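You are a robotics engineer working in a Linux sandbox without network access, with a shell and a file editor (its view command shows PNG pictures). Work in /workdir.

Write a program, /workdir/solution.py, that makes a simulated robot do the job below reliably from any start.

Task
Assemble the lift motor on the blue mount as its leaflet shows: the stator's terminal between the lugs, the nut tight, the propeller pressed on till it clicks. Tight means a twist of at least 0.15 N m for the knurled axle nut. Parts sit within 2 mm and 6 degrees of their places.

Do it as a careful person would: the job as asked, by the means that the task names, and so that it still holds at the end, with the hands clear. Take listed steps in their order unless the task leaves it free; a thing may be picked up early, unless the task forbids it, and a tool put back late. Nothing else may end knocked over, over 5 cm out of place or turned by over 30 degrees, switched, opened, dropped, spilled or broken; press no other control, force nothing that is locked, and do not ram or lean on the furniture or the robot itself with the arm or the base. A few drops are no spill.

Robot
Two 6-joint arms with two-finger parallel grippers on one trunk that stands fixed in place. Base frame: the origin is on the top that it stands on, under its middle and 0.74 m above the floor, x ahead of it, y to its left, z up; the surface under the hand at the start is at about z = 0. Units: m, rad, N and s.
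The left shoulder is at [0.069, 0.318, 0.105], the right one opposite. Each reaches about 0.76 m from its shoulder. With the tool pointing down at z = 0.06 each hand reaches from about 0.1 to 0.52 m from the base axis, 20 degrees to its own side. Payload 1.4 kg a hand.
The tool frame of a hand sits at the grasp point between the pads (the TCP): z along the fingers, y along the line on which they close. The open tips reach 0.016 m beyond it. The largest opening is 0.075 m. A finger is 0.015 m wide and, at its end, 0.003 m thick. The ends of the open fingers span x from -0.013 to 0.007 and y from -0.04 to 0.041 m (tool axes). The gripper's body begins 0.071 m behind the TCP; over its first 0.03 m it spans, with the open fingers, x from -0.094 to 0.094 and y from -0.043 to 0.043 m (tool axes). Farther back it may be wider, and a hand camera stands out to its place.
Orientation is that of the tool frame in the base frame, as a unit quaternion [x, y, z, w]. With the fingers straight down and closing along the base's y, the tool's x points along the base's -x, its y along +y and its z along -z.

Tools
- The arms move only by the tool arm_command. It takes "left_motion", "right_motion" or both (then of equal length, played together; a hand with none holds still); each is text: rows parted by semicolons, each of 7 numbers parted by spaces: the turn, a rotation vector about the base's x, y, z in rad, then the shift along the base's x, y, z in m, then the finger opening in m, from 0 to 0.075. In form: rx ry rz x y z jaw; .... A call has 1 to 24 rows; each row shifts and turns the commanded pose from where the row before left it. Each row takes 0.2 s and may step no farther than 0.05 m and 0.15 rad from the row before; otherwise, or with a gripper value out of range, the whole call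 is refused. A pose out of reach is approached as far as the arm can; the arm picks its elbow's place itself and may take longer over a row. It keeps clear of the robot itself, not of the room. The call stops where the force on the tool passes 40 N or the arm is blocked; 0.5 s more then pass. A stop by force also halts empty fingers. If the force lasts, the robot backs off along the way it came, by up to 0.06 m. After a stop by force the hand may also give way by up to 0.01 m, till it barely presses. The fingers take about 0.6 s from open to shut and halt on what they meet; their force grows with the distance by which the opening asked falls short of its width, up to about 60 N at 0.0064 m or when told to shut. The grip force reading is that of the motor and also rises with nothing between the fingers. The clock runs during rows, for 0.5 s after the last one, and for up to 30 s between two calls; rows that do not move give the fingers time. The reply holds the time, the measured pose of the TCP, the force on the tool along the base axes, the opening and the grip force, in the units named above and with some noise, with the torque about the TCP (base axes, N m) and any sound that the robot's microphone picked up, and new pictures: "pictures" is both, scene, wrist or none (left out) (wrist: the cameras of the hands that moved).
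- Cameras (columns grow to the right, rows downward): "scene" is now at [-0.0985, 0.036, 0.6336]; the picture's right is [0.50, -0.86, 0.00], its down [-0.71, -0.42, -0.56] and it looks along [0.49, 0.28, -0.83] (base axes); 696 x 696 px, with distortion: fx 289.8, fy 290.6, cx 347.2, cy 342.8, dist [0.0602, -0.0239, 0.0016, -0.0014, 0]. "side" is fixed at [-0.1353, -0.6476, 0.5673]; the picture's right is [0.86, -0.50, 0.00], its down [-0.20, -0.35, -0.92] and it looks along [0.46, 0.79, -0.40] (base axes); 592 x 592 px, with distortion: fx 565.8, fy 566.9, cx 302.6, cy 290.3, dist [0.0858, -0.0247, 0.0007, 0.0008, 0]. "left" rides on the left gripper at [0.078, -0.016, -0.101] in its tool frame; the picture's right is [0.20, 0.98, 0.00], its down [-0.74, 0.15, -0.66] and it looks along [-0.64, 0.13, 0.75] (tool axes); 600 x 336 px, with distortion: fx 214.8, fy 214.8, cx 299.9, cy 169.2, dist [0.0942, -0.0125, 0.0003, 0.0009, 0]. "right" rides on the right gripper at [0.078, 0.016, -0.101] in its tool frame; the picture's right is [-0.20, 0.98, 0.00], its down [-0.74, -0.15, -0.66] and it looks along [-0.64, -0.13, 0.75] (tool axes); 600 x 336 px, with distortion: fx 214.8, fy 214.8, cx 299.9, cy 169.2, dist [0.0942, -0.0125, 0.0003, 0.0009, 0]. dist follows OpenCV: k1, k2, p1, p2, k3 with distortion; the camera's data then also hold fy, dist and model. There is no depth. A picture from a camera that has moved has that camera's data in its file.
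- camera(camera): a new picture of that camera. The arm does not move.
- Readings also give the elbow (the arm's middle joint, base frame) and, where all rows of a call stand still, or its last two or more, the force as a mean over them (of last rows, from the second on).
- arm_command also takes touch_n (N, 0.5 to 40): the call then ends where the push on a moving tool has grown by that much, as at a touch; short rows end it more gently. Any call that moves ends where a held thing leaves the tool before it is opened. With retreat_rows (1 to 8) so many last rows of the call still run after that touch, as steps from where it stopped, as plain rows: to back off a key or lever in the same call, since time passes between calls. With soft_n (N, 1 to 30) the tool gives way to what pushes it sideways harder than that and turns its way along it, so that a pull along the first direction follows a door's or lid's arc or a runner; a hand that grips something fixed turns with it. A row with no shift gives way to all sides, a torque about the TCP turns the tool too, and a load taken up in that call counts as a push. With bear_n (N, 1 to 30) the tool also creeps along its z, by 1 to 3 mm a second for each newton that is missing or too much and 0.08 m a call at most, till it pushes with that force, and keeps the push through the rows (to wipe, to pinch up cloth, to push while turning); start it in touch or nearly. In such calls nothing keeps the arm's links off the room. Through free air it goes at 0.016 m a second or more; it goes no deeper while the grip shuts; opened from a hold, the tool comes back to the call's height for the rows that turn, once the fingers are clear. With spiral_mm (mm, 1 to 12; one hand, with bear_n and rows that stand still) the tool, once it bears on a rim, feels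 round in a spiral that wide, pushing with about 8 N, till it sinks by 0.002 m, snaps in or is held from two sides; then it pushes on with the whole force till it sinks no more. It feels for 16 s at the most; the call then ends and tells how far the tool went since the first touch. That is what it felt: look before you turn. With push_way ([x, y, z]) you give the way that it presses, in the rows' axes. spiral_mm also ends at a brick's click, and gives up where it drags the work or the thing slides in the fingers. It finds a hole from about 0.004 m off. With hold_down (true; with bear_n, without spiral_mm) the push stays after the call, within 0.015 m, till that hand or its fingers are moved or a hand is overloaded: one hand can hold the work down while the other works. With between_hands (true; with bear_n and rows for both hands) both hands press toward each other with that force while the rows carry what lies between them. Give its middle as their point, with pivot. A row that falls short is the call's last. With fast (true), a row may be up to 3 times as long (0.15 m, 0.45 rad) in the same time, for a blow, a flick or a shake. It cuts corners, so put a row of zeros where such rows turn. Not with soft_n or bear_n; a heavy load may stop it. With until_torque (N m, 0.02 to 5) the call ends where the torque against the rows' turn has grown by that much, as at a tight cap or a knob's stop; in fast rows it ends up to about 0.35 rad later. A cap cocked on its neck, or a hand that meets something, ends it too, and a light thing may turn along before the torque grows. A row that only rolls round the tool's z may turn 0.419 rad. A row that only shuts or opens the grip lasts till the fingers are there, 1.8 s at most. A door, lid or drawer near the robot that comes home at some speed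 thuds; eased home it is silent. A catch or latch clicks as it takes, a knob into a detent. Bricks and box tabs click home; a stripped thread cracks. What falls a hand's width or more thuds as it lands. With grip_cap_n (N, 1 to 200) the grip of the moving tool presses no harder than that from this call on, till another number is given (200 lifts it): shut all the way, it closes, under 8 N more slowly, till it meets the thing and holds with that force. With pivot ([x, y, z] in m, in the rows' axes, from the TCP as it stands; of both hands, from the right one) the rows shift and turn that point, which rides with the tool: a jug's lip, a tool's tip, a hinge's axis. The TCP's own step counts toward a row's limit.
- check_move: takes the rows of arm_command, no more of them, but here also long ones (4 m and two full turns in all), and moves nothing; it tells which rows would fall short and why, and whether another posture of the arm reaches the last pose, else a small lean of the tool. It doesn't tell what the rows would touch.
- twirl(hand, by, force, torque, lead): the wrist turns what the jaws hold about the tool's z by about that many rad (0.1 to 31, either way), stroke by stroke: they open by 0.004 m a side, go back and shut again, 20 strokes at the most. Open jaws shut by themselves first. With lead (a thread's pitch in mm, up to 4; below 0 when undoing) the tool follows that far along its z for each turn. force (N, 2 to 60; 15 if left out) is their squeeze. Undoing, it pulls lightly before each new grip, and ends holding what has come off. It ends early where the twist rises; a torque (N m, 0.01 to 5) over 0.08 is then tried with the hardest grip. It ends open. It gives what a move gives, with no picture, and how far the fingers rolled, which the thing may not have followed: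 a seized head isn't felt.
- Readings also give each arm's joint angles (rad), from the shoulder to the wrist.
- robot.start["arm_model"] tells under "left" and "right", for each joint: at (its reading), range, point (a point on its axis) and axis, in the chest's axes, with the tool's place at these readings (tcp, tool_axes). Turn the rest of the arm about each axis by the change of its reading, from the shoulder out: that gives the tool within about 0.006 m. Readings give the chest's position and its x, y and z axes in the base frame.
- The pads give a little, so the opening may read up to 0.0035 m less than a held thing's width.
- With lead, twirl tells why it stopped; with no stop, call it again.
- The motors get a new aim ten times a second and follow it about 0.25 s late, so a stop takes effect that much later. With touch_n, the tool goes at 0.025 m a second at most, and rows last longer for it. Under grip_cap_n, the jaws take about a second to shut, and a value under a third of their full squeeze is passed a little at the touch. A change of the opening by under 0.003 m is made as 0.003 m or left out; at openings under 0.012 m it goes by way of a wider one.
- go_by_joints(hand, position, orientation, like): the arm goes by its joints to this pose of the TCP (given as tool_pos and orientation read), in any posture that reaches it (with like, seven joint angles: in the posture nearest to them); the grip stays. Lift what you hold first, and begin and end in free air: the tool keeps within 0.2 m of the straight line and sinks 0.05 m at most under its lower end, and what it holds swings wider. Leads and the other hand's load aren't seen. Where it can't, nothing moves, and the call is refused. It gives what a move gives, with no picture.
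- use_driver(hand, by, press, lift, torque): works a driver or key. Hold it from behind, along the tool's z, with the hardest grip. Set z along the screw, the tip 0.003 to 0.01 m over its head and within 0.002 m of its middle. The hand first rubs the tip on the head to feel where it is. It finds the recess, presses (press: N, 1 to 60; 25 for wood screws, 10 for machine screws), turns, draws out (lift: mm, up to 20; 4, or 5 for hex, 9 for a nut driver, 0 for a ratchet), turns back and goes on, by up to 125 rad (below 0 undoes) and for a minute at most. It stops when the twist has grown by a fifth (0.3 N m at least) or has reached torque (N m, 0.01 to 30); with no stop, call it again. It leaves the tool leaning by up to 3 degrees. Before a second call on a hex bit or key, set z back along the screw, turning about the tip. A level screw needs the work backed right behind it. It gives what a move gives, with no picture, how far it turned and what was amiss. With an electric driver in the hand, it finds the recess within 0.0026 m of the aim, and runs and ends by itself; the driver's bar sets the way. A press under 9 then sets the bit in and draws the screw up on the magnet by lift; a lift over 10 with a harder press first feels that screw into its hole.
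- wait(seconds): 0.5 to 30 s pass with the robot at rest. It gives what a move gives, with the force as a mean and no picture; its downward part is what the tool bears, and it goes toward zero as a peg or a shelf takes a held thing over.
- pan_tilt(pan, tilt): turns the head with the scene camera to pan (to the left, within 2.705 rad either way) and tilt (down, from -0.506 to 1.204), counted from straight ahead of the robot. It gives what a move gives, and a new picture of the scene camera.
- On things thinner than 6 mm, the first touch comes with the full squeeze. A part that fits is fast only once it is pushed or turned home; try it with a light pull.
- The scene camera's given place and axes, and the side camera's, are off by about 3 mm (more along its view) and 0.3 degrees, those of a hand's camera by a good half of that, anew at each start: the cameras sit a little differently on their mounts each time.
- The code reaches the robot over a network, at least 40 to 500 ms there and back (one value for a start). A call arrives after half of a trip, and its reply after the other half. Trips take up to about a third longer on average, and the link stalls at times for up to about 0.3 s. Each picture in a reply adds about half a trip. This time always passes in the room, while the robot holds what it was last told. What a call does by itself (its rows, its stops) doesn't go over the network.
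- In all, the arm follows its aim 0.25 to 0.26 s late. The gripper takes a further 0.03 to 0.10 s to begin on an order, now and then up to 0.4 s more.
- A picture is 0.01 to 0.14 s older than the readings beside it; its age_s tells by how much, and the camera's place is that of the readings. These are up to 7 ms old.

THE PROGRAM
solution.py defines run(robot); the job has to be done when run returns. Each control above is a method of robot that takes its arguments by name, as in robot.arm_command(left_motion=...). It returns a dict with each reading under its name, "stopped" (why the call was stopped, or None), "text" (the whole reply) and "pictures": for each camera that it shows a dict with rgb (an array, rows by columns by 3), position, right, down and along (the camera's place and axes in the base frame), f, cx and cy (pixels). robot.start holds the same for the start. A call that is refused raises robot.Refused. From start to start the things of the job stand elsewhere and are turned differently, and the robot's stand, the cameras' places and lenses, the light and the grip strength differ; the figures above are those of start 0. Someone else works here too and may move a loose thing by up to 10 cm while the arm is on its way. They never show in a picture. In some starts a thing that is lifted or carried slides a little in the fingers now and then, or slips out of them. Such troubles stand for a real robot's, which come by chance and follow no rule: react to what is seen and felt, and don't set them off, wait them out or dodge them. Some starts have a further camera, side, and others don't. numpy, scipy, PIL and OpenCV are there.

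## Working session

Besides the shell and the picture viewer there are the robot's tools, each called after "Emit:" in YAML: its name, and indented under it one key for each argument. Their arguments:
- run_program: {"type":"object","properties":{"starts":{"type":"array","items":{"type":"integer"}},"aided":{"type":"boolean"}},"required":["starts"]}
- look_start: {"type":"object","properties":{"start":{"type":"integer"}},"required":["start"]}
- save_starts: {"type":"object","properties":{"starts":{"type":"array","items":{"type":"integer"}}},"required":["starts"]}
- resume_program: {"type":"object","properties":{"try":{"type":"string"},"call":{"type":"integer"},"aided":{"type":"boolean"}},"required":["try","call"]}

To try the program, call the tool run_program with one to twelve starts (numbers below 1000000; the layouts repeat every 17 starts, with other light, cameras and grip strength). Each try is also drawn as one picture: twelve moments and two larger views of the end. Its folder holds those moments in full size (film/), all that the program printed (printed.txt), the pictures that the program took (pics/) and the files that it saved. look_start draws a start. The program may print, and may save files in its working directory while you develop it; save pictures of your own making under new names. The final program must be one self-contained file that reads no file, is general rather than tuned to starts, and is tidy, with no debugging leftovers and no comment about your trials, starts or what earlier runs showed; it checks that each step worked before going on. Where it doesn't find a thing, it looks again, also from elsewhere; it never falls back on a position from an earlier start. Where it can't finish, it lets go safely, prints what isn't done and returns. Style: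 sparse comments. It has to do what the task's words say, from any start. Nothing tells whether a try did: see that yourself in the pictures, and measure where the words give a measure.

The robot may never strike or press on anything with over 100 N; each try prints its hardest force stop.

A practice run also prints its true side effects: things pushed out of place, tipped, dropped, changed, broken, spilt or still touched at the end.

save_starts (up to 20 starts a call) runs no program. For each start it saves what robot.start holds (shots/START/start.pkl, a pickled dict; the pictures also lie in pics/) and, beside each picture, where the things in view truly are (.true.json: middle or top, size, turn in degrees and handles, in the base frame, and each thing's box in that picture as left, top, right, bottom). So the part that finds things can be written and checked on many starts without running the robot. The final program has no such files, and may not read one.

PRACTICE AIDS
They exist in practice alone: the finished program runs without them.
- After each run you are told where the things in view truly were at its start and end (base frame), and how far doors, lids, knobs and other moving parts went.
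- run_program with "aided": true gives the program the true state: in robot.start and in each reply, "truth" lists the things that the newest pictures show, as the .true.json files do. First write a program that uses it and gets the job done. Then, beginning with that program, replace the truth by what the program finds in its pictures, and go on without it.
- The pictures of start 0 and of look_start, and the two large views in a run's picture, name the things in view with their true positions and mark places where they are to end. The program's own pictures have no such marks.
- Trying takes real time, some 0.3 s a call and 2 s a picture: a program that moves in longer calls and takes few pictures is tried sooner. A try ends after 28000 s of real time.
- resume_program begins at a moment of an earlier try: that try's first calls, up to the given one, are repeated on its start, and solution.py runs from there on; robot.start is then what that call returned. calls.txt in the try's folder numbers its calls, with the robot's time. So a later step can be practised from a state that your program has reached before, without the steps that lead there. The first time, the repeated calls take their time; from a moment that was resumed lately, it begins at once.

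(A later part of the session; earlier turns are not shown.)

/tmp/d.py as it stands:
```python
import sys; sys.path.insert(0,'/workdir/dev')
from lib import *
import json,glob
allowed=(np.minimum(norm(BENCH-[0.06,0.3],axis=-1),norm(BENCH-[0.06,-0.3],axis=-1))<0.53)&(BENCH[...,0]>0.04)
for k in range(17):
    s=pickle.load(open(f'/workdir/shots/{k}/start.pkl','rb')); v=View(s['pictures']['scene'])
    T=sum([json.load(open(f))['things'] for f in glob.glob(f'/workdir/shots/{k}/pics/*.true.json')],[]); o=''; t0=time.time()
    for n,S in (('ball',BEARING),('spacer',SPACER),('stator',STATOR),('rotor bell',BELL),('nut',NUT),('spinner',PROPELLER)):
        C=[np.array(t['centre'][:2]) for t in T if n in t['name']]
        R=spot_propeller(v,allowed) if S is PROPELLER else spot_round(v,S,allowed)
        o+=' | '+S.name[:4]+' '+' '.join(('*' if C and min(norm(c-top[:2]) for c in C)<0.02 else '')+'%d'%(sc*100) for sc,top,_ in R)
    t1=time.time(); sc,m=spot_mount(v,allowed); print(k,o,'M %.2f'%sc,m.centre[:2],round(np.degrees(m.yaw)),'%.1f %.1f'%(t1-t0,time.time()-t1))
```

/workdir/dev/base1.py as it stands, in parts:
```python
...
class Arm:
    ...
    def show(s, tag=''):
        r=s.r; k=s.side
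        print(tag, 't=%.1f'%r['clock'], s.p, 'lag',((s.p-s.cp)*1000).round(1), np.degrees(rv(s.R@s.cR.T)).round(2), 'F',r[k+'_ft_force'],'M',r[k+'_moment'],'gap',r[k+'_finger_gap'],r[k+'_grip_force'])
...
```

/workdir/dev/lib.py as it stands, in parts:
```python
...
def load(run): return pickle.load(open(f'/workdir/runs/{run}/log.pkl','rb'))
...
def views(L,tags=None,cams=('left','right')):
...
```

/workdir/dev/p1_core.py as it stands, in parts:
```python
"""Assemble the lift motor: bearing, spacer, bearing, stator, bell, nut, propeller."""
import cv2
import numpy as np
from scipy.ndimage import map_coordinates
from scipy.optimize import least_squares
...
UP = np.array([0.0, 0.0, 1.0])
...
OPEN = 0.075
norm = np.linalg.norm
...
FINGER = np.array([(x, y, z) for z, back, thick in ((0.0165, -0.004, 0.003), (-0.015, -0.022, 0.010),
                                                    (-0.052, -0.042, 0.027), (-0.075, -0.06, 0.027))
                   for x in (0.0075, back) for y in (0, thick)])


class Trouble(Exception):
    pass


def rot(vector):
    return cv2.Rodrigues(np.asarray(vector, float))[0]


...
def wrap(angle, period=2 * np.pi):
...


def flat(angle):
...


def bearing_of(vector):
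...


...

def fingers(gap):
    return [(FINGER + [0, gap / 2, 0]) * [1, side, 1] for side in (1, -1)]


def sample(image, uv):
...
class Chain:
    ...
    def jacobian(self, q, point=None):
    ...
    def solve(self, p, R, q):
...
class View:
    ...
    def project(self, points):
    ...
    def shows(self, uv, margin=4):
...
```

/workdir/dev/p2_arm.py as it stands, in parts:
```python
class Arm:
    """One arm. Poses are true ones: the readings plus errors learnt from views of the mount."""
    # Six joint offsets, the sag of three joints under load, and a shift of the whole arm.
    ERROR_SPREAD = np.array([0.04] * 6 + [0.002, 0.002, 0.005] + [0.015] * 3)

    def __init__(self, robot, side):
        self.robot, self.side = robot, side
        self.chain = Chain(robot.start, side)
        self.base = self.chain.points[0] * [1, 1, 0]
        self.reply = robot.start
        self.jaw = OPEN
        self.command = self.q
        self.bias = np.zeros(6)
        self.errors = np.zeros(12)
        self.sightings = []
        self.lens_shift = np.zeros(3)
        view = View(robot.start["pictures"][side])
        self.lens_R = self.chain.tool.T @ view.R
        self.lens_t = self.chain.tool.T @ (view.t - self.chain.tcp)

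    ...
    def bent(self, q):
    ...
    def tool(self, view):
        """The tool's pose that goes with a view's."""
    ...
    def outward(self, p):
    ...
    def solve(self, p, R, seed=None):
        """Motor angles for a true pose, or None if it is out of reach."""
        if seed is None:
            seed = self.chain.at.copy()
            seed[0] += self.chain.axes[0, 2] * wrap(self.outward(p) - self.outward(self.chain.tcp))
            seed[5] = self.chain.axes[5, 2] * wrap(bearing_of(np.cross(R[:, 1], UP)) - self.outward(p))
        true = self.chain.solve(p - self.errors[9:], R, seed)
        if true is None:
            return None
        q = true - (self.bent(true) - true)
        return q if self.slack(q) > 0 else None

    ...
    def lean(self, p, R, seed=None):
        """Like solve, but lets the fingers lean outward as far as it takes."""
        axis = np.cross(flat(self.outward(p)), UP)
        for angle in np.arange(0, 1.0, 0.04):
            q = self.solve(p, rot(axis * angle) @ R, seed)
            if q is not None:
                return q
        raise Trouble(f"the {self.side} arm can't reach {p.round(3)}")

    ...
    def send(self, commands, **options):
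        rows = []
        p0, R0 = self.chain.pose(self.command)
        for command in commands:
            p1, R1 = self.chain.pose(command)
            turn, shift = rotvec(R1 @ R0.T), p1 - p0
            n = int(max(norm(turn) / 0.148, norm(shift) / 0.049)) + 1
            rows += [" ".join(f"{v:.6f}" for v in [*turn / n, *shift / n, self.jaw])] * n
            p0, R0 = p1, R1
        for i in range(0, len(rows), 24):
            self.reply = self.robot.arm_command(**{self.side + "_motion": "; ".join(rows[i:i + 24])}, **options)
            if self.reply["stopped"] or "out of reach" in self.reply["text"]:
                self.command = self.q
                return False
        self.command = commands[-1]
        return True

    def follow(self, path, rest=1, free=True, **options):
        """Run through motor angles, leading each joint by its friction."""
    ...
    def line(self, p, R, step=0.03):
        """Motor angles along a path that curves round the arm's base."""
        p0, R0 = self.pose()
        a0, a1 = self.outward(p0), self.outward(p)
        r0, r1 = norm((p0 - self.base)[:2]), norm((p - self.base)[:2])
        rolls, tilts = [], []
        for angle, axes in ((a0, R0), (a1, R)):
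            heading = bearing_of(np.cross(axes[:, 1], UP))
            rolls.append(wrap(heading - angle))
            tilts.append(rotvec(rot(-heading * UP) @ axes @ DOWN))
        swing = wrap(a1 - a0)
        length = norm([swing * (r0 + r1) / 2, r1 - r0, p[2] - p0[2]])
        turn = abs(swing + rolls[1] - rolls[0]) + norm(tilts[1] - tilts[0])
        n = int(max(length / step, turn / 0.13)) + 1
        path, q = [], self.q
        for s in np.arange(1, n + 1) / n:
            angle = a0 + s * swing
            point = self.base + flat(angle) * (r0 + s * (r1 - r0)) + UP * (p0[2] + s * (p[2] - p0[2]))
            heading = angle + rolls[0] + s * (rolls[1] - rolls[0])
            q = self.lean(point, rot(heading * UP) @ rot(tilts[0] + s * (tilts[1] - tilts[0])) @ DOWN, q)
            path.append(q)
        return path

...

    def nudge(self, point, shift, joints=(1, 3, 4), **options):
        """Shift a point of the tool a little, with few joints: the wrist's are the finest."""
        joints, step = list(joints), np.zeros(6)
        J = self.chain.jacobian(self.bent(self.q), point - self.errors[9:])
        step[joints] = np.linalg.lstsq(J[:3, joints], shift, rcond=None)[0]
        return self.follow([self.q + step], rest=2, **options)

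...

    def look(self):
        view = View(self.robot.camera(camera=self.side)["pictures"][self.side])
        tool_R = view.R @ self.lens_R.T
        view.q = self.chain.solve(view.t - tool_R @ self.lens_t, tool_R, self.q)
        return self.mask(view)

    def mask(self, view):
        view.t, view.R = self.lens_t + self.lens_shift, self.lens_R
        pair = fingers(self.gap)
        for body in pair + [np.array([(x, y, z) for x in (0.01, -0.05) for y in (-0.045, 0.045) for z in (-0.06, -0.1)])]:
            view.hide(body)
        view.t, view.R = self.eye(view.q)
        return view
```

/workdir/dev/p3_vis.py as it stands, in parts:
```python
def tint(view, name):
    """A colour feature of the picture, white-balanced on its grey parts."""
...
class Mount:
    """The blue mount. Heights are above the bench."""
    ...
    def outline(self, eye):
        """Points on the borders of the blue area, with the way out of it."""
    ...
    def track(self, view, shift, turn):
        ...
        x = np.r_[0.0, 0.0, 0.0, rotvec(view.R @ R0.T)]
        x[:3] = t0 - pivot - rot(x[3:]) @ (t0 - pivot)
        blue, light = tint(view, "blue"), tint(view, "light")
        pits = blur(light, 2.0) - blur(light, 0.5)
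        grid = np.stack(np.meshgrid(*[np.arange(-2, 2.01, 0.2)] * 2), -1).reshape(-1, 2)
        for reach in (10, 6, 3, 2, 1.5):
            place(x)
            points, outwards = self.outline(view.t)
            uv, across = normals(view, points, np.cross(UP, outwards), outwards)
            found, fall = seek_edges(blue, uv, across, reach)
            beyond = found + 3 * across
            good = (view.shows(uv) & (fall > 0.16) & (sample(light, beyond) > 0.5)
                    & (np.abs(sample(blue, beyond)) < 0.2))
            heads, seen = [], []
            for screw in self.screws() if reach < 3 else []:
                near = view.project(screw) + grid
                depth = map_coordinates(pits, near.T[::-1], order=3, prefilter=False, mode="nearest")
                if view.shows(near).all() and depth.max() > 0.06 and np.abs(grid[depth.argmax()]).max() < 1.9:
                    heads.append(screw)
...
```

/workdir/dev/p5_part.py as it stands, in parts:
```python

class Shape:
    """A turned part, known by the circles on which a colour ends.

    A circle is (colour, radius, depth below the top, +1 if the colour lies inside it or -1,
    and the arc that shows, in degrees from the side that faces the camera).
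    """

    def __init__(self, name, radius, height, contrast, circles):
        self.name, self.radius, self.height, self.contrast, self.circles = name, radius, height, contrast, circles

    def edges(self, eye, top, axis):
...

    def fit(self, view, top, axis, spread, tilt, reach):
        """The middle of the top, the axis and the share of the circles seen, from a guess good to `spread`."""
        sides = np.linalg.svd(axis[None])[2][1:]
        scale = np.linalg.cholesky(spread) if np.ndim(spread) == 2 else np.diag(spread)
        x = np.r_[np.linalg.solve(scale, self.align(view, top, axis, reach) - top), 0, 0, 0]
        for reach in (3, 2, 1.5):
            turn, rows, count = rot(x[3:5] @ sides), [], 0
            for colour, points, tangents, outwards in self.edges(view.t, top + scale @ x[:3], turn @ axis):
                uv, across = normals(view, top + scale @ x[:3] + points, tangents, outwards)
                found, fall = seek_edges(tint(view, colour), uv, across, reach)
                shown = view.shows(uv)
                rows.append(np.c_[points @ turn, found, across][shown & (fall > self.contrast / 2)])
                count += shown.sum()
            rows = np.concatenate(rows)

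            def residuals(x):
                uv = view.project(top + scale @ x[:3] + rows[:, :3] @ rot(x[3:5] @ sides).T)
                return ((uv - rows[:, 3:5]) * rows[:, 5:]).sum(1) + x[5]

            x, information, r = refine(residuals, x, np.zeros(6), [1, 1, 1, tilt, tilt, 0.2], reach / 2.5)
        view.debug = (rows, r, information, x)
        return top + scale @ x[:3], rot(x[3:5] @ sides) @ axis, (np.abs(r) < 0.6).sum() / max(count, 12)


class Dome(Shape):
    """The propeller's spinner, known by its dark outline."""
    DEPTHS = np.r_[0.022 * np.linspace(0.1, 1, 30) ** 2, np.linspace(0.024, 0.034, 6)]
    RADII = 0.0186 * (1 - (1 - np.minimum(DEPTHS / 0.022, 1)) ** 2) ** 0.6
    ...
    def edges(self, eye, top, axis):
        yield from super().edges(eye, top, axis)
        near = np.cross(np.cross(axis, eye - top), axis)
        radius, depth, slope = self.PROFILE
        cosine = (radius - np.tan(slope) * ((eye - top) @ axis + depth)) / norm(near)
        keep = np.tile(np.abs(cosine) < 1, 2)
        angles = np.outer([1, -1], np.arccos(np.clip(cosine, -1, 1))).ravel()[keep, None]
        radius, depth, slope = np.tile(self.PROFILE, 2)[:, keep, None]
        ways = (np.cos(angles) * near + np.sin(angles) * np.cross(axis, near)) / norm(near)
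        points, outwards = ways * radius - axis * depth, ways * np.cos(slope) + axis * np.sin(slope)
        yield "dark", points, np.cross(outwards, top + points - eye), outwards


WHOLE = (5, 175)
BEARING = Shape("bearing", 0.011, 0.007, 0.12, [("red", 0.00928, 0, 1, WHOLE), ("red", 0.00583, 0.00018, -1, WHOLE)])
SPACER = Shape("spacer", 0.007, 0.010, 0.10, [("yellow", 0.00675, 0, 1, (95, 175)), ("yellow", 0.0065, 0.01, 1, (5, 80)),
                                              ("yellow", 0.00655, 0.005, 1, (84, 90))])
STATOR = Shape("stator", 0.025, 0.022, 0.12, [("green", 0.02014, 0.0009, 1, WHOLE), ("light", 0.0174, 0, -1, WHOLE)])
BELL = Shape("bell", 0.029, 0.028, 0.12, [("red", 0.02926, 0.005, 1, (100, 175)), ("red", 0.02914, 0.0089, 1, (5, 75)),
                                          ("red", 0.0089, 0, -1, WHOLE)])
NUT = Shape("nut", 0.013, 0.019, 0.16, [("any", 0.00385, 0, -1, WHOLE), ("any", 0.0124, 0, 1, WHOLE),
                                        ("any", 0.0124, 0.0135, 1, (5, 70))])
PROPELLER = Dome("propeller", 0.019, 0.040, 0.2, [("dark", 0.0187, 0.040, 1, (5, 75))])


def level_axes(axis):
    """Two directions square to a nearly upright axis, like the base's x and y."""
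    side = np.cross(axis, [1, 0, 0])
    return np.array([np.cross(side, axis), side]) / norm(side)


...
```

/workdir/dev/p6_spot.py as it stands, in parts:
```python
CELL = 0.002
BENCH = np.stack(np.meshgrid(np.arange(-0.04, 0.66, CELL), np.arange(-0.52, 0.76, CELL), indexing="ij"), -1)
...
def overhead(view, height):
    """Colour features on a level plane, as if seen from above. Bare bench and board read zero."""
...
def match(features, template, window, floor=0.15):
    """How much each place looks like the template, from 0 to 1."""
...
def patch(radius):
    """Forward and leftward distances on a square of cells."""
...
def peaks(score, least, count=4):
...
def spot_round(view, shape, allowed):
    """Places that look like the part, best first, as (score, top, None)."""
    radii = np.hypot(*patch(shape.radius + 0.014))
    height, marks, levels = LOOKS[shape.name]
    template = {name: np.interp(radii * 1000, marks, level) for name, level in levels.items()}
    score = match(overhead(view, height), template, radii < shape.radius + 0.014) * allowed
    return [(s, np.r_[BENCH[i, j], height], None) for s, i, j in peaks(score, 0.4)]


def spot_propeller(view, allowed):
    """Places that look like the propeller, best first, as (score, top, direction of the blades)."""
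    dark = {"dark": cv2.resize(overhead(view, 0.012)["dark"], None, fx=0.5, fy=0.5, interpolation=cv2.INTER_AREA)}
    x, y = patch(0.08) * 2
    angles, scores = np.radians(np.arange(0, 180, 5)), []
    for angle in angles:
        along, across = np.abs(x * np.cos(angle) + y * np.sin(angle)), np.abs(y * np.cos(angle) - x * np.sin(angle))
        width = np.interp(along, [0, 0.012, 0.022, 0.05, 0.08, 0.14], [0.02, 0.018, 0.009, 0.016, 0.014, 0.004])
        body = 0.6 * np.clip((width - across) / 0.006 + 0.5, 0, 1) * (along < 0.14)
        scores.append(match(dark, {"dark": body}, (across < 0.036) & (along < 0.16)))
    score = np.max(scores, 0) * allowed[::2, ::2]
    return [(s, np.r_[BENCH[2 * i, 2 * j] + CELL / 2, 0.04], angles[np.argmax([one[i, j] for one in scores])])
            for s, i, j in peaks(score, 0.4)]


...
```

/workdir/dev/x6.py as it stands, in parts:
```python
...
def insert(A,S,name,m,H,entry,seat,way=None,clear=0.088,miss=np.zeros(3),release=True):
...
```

View /workdir/pics/a.png

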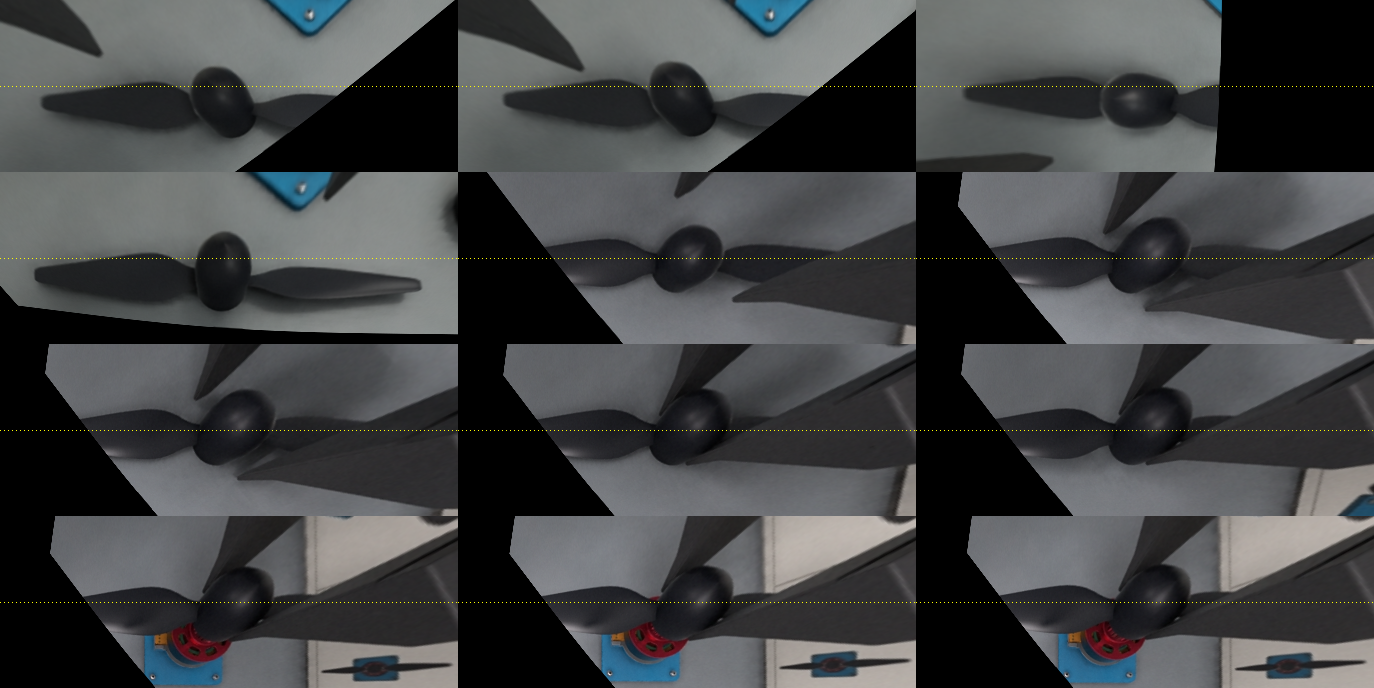

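```bash
cd /workdir
python - <<'E'
s=open('dev/p1_core.py').read()
s=s.replace('import cv2\n','import functools\n\nimport cv2\n')
s=s.replace('''class Trouble(Exception):
    pass
''','''# The underside of the gripper's body, and the camera.
HAND = np.array([(x, y, -0.071) for x in np.linspace(-0.094, 0.02, 5) for y in (-0.043, 0, 0.043)]
                + [(x, y, z) for x, z in ((0.06, -0.09), (0.094, -0.085), (0.11, -0.105)) for y in (-0.035, 0, 0.035)])


class Mishap(Exception):
    """Something went wrong that is worth another try."""


class Trouble(Exception):
    """The job can't go on."""
''').replace('for y in (0, thick)])\n\n\n#','for y in (0, thick)])\n#')
s=s.replace('''def fingers(gap):
    return [(FINGER + [0, gap / 2, 0]) * [1, side, 1] for side in (1, -1)]
''','''def heading_of(R):
    return bearing_of(np.cross(R[:, 1], UP))


def tilted(axis):
    """The least turn that takes the vertical to this axis."""
    return rot(np.cross(UP, axis) / np.sinc(np.arccos(min(axis[2], 1.0)) / np.pi))


def fingers(gap):
    return [(FINGER + [0, gap / 2, 0]) * [1, side, 1] for side in (1, -1)]


def hand_points(gap):
    return np.concatenate([HAND] + [np.linspace(finger[:-4], finger[4:], 4).reshape(-1, 3) for finger in fingers(gap)])
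''')
open('dev/p1_core.py','w').write(s)

s=open('dev/p2_arm.py').read()
s=s.replace('''[0.015] * 3)
''','''[0.015] * 3)
    STIFFNESS = np.array([80, 80, 80, 10, 10, 10])
''',1)
s=s.replace('wrap(bearing_of(np.cross(R[:, 1], UP)) - self.outward(p))','wrap(heading_of(R) - self.outward(p))')
s=s.replace('heading = bearing_of(np.cross(axes[:, 1], UP))','heading = heading_of(axes)')
s=s.replace('raise Trouble(f"the {self.side} arm','raise Mishap(f"the {self.side} arm')
s=s.replace('''        self.lens_shift = np.zeros(3)
''','''        self.lens_shift = np.zeros(3)
        self.middle = 0.0
        self.heard = ""
''')
s=s.replace('''            if self.reply["stopped"] or''','''            self.heard += str(self.reply.get("heard", ""))
            if self.reply["stopped"] or''')
a=s.index('    def nudge('); b=s.index('    def look(')
s=s[:a]+'''    def levers(self, point):
        """How far a point of the tool moves for each joint's turn."""
        return self.chain.jacobian(self.bent(self.q), point - self.errors[9:])[:3]

    def nudge(self, point, shift):
        """Shift a point of the tool a little, with few joints: the wrist's are the finest."""
        level = abs(shift[2]) < 0.002
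        joints, step = [3, 4] if level else [1, 3, 4], np.zeros(6)
        step[joints] = np.linalg.solve(self.levers(point)[:len(joints), joints], shift[:len(joints)])
        return self.follow([self.q + step], rest=2)

    def press(self, point, force):
        """Push straight down at a point of the tool."""
        give = -self.levers(point)[2] / self.STIFFNESS
        return self.follow([self.q + give * f for f in np.linspace(max(force - 6, 1), force, 3)], rest=2, free=False)

    def relax(self):
        self.send([self.q + self.bias] * 2)

    def grip(self, opening):
        self.jaw = float(np.clip(opening, 0, OPEN))
        self.send([self.command] * 2)

    def twirl(self, **options):
        self.reply = self.robot.twirl(hand=self.side, **options)
        self.command, self.jaw = self.q, self.gap
        return str(self.reply["stopped"])

'''+s[b:]
s=s.replace('''        pair = fingers(self.gap)
        for body in pair + [np.array([(x, y, z) for x in (0.01, -0.05) for y in (-0.045, 0.045) for z in (-0.06, -0.1)])]:
''','''        palm = np.array([(x, y, z) for x in (0.01, -0.05) for y in (-0.045, 0.045) for z in (-0.06, -0.1)])
        for body in fingers(self.gap) + [palm]:
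''')
open('dev/p2_arm.py','w').write(s)

s=open('dev/p5_part.py').read()
s=s.replace('''

class Shape:''','''

class Place:
    """Where a part is: the middle of its top, its axis, and the way its terminal or blades point."""

    def __init__(self, top, axis=UP, way=None):
        self.top, self.axis, self.way = top, axis, way

    def moved(self, p, R):
        return Place(p + R @ self.top, R @ self.axis, None if self.way is None else R @ self.way)

    def within(self, p, R):
        return self.moved(-R.T @ p, R.T)


def around(axis, angles):
    """Directions square to a nearly upright axis, by their bearings."""
    return flat(angles) @ tilted(axis).T


class Shape:''',1)
s=s.replace('''    def fit(self, view, top, axis, spread, tilt, reach):
        """The middle of the top, the axis and the share of the circles seen, from a guess good to `spread`."""
''','''    def direction(self, view, top, axis, guess):
        return None

    def fit(self, view, guess, spread, tilt, reach):
        """The part's place and the share of its circles seen, from a guess good to `spread` and `tilt`."""
        top, axis = guess.top, guess.axis
''')
s=s.replace('''        return top + scale @ x[:3], rot(x[3:5] @ sides) @ axis, (np.abs(r) < 0.6).sum() / max(count, 12)


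class Dome(Shape):
    """The propeller's spinner, known by its dark outline."""
''','''        top, axis = top + scale @ x[:3], rot(x[3:5] @ sides) @ axis
        angle = self.direction(view, top, axis, None if guess.way is None else bearing_of(tilted(axis).T @ guess.way))
        place = Place(top, axis, None if angle is None else around(axis, angle))
        return place, (np.abs(r) < 0.6).sum() / max(count, 12)


class Stator(Shape):
    ANGLES = np.radians(np.arange(0, 360, 2))

    def terminal(self, view, top, axis):
        """Roughly which way the terminal points, or None if it doesn't show."""
        points = around(axis, self.ANGLES)[:, None] * np.linspace(0.031, 0.038, 4)[:, None] - axis * 0.020
        sight = view.t - top - points
        rises = np.linspace(0, 0.020, 6)[:, None, None, None]
        passes = norm(np.cross(points + sight * rises / (sight @ axis)[..., None], axis), axis=-1).min(0)
        uv = view.project(top + points)
        orange = sample(tint(view, "yellow"), uv) > 0.25 * sample(tint(view, "light"), uv) + 0.08
        share = (orange & (passes > 0.027) & view.shows(uv)).mean(1)
        window = uniform_filter1d(share, 11, mode="wrap")
        if window.max() < 0.4:
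            return None
        offsets = wrap(self.ANGLES - self.ANGLES[window.argmax()])
        return self.ANGLES[window.argmax()] + np.average(offsets, weights=share * (np.abs(offsets) < 0.3))

    def direction(self, view, top, axis, guess):
        """The bearing of the tooth that carries the terminal."""
        seen = self.terminal(view, top, axis)
        guess = guess if seen is None else seen
        if guess is None:
            return None
        points = around(axis, self.ANGLES)[:, None] * np.array([[0.022], [0.0232]]) - axis * 0.0018
        copper = sample(tint(view, "red"), view.project(top + points)).mean(1)
        copper -= uniform_filter1d(copper, 15, mode="wrap")
        facing = np.maximum(np.cos(self.ANGLES - bearing_of(view.t - top)), 0) ** 2
        return guess + wrap(np.angle((copper * facing) @ np.exp(12j * self.ANGLES)) / 12 - guess, np.pi / 6)


class Propeller(Shape):
    """Known by the dark outline of its spinner."""
''')
a=s.index('\n\ndef level_axes'); s=s[:a]
s=s.replace('''outwards), outwards

''','XXX')
s=s.replace('''        yield "dark", points, np.cross(outwards, top + points - eye), outwards
''','''        yield "dark", points, np.cross(outwards, top + points - eye), outwards

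    def direction(self, view, top, axis, guess):
        """The bearing of the blades."""
        angles = guess + np.radians(np.arange(-30, 30.1, 0.5))
        along, across = np.meshgrid(np.outer([1, -1], np.linspace(0.045, 0.125, 12)), np.linspace(-1, 1, 9))
        across = across * np.interp(np.abs(along), [0.045, 0.07, 0.13], [0.017, 0.018, 0.008])
        points = (around(axis, angles)[:, None] * along.reshape(-1, 1)
                  + around(axis, angles + np.pi / 2)[:, None] * across.reshape(-1, 1))
        uv = view.project(top - axis * 0.028 + points)
        shown = view.shows(uv)
        dark = (shown * sample(tint(view, "dark"), uv)).sum(1) - 0.9 * 10
        dark /= shown.sum(1) + 10
        if np.ptp(dark) < 0.1:
            return guess
        return np.average(angles, weights=np.maximum(dark - dark.max() + 0.2 * np.ptp(dark), 0))
''')
s=s.replace('STATOR = Shape(','STATOR = Stator(').replace('PROPELLER = Dome(','PROPELLER = Propeller(')
open('dev/p5_part.py','w').write(s)
s=open('dev/p1_core.py').read()
s=s.replace('import map_coordinates','import map_coordinates, uniform_filter1d')
open('dev/p1_core.py','w').write(s)

s=open('dev/p6_spot.py').read()
s=s.replace('''"""Places that look like the part, best first, as (score, top, None)."""
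    radii''','radii').replace('[(s, np.r_[BENCH[i, j], height], None) for','[(s, Place(np.r_[BENCH[i, j], height])) for')
a=s.index('    """Places that look like the propeller'); b=s.index('    dark = {')
s=s[:a]+s[b:]
a=s.index('    return [(s, np.r_[BENCH[2 * i'); 
s=s[:a]+'''    best = angles[np.argmax(scores, 0)]
    return [(s, Place(np.r_[BENCH[2 * i, 2 * j] + CELL / 2, 0.04], UP, flat(best[i, j])))
            for s, i, j in peaks(score, 0.4)]


def spot(view, shape, allowed):
    """Places that look like the part, best first, each with its score."""
    found = spot_propeller(view, allowed) if shape is PROPELLER else spot_round(view, shape, allowed)
    if shape in (BEARING, SPACER):
        # The stator's windings and terminal have their colours.
        stators = [place.top for score, place in spot_round(view, STATOR, allowed) if score > 0.6]
        found = [(score - 0.15 * any(norm(place.top - top) < 0.048 for top in stators), place)
                 for score, place in found]
    return sorted(found, key=lambda pair: -pair[0])


def spot_mount(view, allowed):
    """The best match of the blue plate, as (score, mount)."""
    features = overhead(view, 0.005)
    blue = {"blue": np.clip(-features["red"] - features["yellow"], 0, 0.8) * (features["red"] < 0)}
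    x, y = patch(0.09)
    best = (0, None)
    for yaw in np.radians(np.arange(-44, 46, 2)):
        reach = np.maximum(np.abs(x * np.cos(yaw) + y * np.sin(yaw)), np.abs(y * np.cos(yaw) - x * np.sin(yaw)))
        plate = np.clip((Mount.HALF - reach) / CELL + 0.5, 0, 1) * (np.hypot(x, y) > 0.04)
        score = match(blue, {"blue": 0.8 * plate}, (reach < 0.065) & (np.hypot(x, y) > 0.04)) * allowed
        if score.max() > best[0]:
            best = (score.max(), Mount(BENCH.reshape(-1, 2)[score.argmax()], yaw))
    return best
'''
open('dev/p6_spot.py','w').write(s)
E
sed -i 's/R=spot_propeller(v,allowed) if S is PROPELLER else spot_round(v,S,allowed)/R=[(a,b.top,0) for a,b in spot(v,S,allowed)]/' /tmp/d.py; python /tmp/d.py
cat > /tmp/b.py <<'E'
import sys; sys.path.insert(0,'/workdir/dev')
from lib import *
mm=lambda v:(np.asarray(v)*1000).round(1)
s0=pickle.load(open('/workdir/dev/start8_0.pkl','rb'))
L=load('009_start0')
for e in L: e['cal']=(np.array([-3.2,-24.9,18.8,22.6,-3.9,5.7,-0.1,0.7,4.4,8.1,-3.2,-0.1])/1000,np.array([3.2,1.4,-0.9])/1000)
L[0]['r']=s0; arms,V=views(L)
for v in V:
    if v.tag=='mount': continue
    t=[t for t in v.e['r']['truth'] if 'spinner' in t['name']][0]; a=np.radians(t['yaw']+90)
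    g=Place(np.array(t['centre'])+[-.002,-.003,.02],UP,flat(a+0.1))
    pl,sh=PROPELLER.fit(v,g,[.005]*3,0.02,12); print(v.i,v.tag,mm(pl.top-g.top),round(sh,2),round(np.degrees(bearing_of(pl.way)-a),1))
E
python /tmp/b.py
```

```text
0  | bear *89 *87 66 65 | spac *83 78 70 66 | stat *81 48 47 43 | bell *89 77 74 69 | nut *64 42 | prop *77 54 54 53 M 0.81 [0.316 0.348] 0 0.6 0.8
1  | bear *88 *86 73 73 | spac *86 66 60 59 | stat *75 43 43 43 | bell *93 78 72 70 | nut *73 50 43 42 | prop *83 54 52 48 M 0.84 [0.368 0.046] 0 0.6 0.8
2  | bear *91 *90 68 66 | spac *85 68 67 56 | stat *76 46 45 44 | bell *90 77 74 69 | nut *70 53 47 44 | prop *60 57 55 51 M 0.83 [0.314 0.298] 0 0.5 0.8
3  | bear *90 *89 73 73 | spac *87 66 61 61 | stat *78 44 43 42 | bell *92 78 72 71 | nut *73 43 42 41 | prop *91 59 52 51 M 0.85 [0.364 0.05 ] 0 0.5 0.8
4  | bear *87 *86 71 71 | spac *87 63 60 44 | stat *82 45 45 40 | bell *91 77 70 68 | nut *82 52 49 47 | prop *83 50 48 47 M 0.85 [0.362 0.05 ] 0 0.5 0.8
5  | bear *92 *90 75 67 | spac *82 69 67 59 | stat *74 48 46 45 | bell *92 76 73 68 | nut *75 46 42 42 | prop 64 *60 55 55 M 0.83 [0.264 0.298] 0 0.6 0.8
6  | bear *88 *87 73 71 | spac *87 66 60 60 | stat *77 45 44 41 | bell *91 78 73 70 | nut *62 45 42 41 | prop *92 58 54 48 M 0.84 [0.364 0.052] 0 0.5 0.8
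7  | bear *90 *90 67 66 | spac *83 82 67 59 | stat *70 47 46 44 | bell *88 77 74 69 | nut *71 45 44 43 | prop 59 *58 53 53 M 0.72 [0.312 0.298] 0 0.5 0.8
8  | bear *87 *84 71 71 | spac *84 66 60 59 | stat *74 45 44 40 | bell *92 77 73 47 | nut *61 43 43 40 | prop *88 60 47 46 M 0.84 [0.366 0.054] 0 0.5 0.8
9  | bear *90 *90 68 67 | spac *84 75 66 58 | stat *70 46 45 44 | bell *91 76 72 67 | nut *75 49 47 43 | prop *88 61 57 56 M 0.83 [0.264 0.252] 0 0.5 0.8
10  | bear *89 *86 72 72 | spac *86 66 60 60 | stat *78 45 44 44 | bell *91 78 72 71 | nut *68 48 47 | prop *88 54 47 46 M 0.81 [0.368 0.052] 0 0.5 0.8
11  | bear *92 *90 67 66 | spac *85 67 66 58 | stat *70 46 44 44 | bell *91 75 71 67 | nut *62 44 43 40 | prop 66 62 53 50 M 0.68 [0.266 0.35 ] 0 0.5 0.8
12  | bear *88 *88 71 70 | spac *87 66 60 60 | stat *70 44 43 42 | bell *92 77 73 70 | nut *77 45 45 42 | prop *88 56 53 51 M 0.81 [0.366 0.046] 0 0.5 0.8
13  | bear *88 *87 81 73 | spac *84 67 61 58 | stat *72 44 44 43 | bell *93 69 49 45 | nut *69 49 46 44 | prop *85 61 53 50 M 0.85 [0.314 0.   ] 0 0.5 0.8
14  | bear *89 *89 73 72 | spac *85 64 61 56 | stat *71 44 43 | bell *92 77 71 71 | nut *79 48 41 41 | prop *92 53 52 49 M 0.85 [0.366 0.046] 0 0.5 0.8
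15  | bear *87 *85 72 71 | spac *84 66 61 61 | stat *76 44 44 43 | bell *91 77 71 69 | nut *71 48 45 43 | prop *89 52 51 47 M 0.84 [0.364 0.052] 0 0.5 0.7
16  | bear *92 *91 69 66 | spac *86 66 66 61 | stat *71 45 45 43 | bell 75 *73 71 68 | nut *74 56 53 44 | prop *78 76 72 55 M 0.50 [0.28  0.326] 20 0.5 0.7
13 propeller_hover [ 0.1 -0.6  3.6] 0.78 -1.9
15 propeller_at [-0.5 -1.   5.1] 0.61 0.3
17 propeller_at [ 0.3 -1.   5.1] 0.51 -0.5
19 propeller_grip [-0.7 -1.2  4.9] 0.57 1.8
21 propeller_lift [1.2 0.5 1.4] 0.28 0.5
25 propeller_over [-0.4 -2.5  1.2] 0.36 1.2
27 propeller_over [ 1.2 -0.7  0.3] 0.35 1.9
29 propeller_over [-0.9 -1.4  1.7] 0.47 1.8
31 propeller_over [ 0.6 -0.6 -0.1] 0.32 2.1
33 propeller_over [-1.  -0.8  2.1] 0.45 1.9
37 propeller_enter [-0.3  0.4  0.4] 0.3 0.9
39 press [-0.1 -1.2  0.4] 0.29 1.3
41 press [-0.2 -0.3  0.6] 0.32 1.3
43 press [-0.4 -0.8  0.1] 0.33 1.4
45 press [-0.6 -0.2  0.1] 0.35 2.1
47 press [-0.7 -1.3 -0. ] 0.39 2.7
49 press [-1.1 -0.9 -0.1] 0.37 2.0
51 press [-3.  -2.3  1.3] 0.4 1.9
55 press [-0.3  1.6 -1.2] 0.43 -2.4
```

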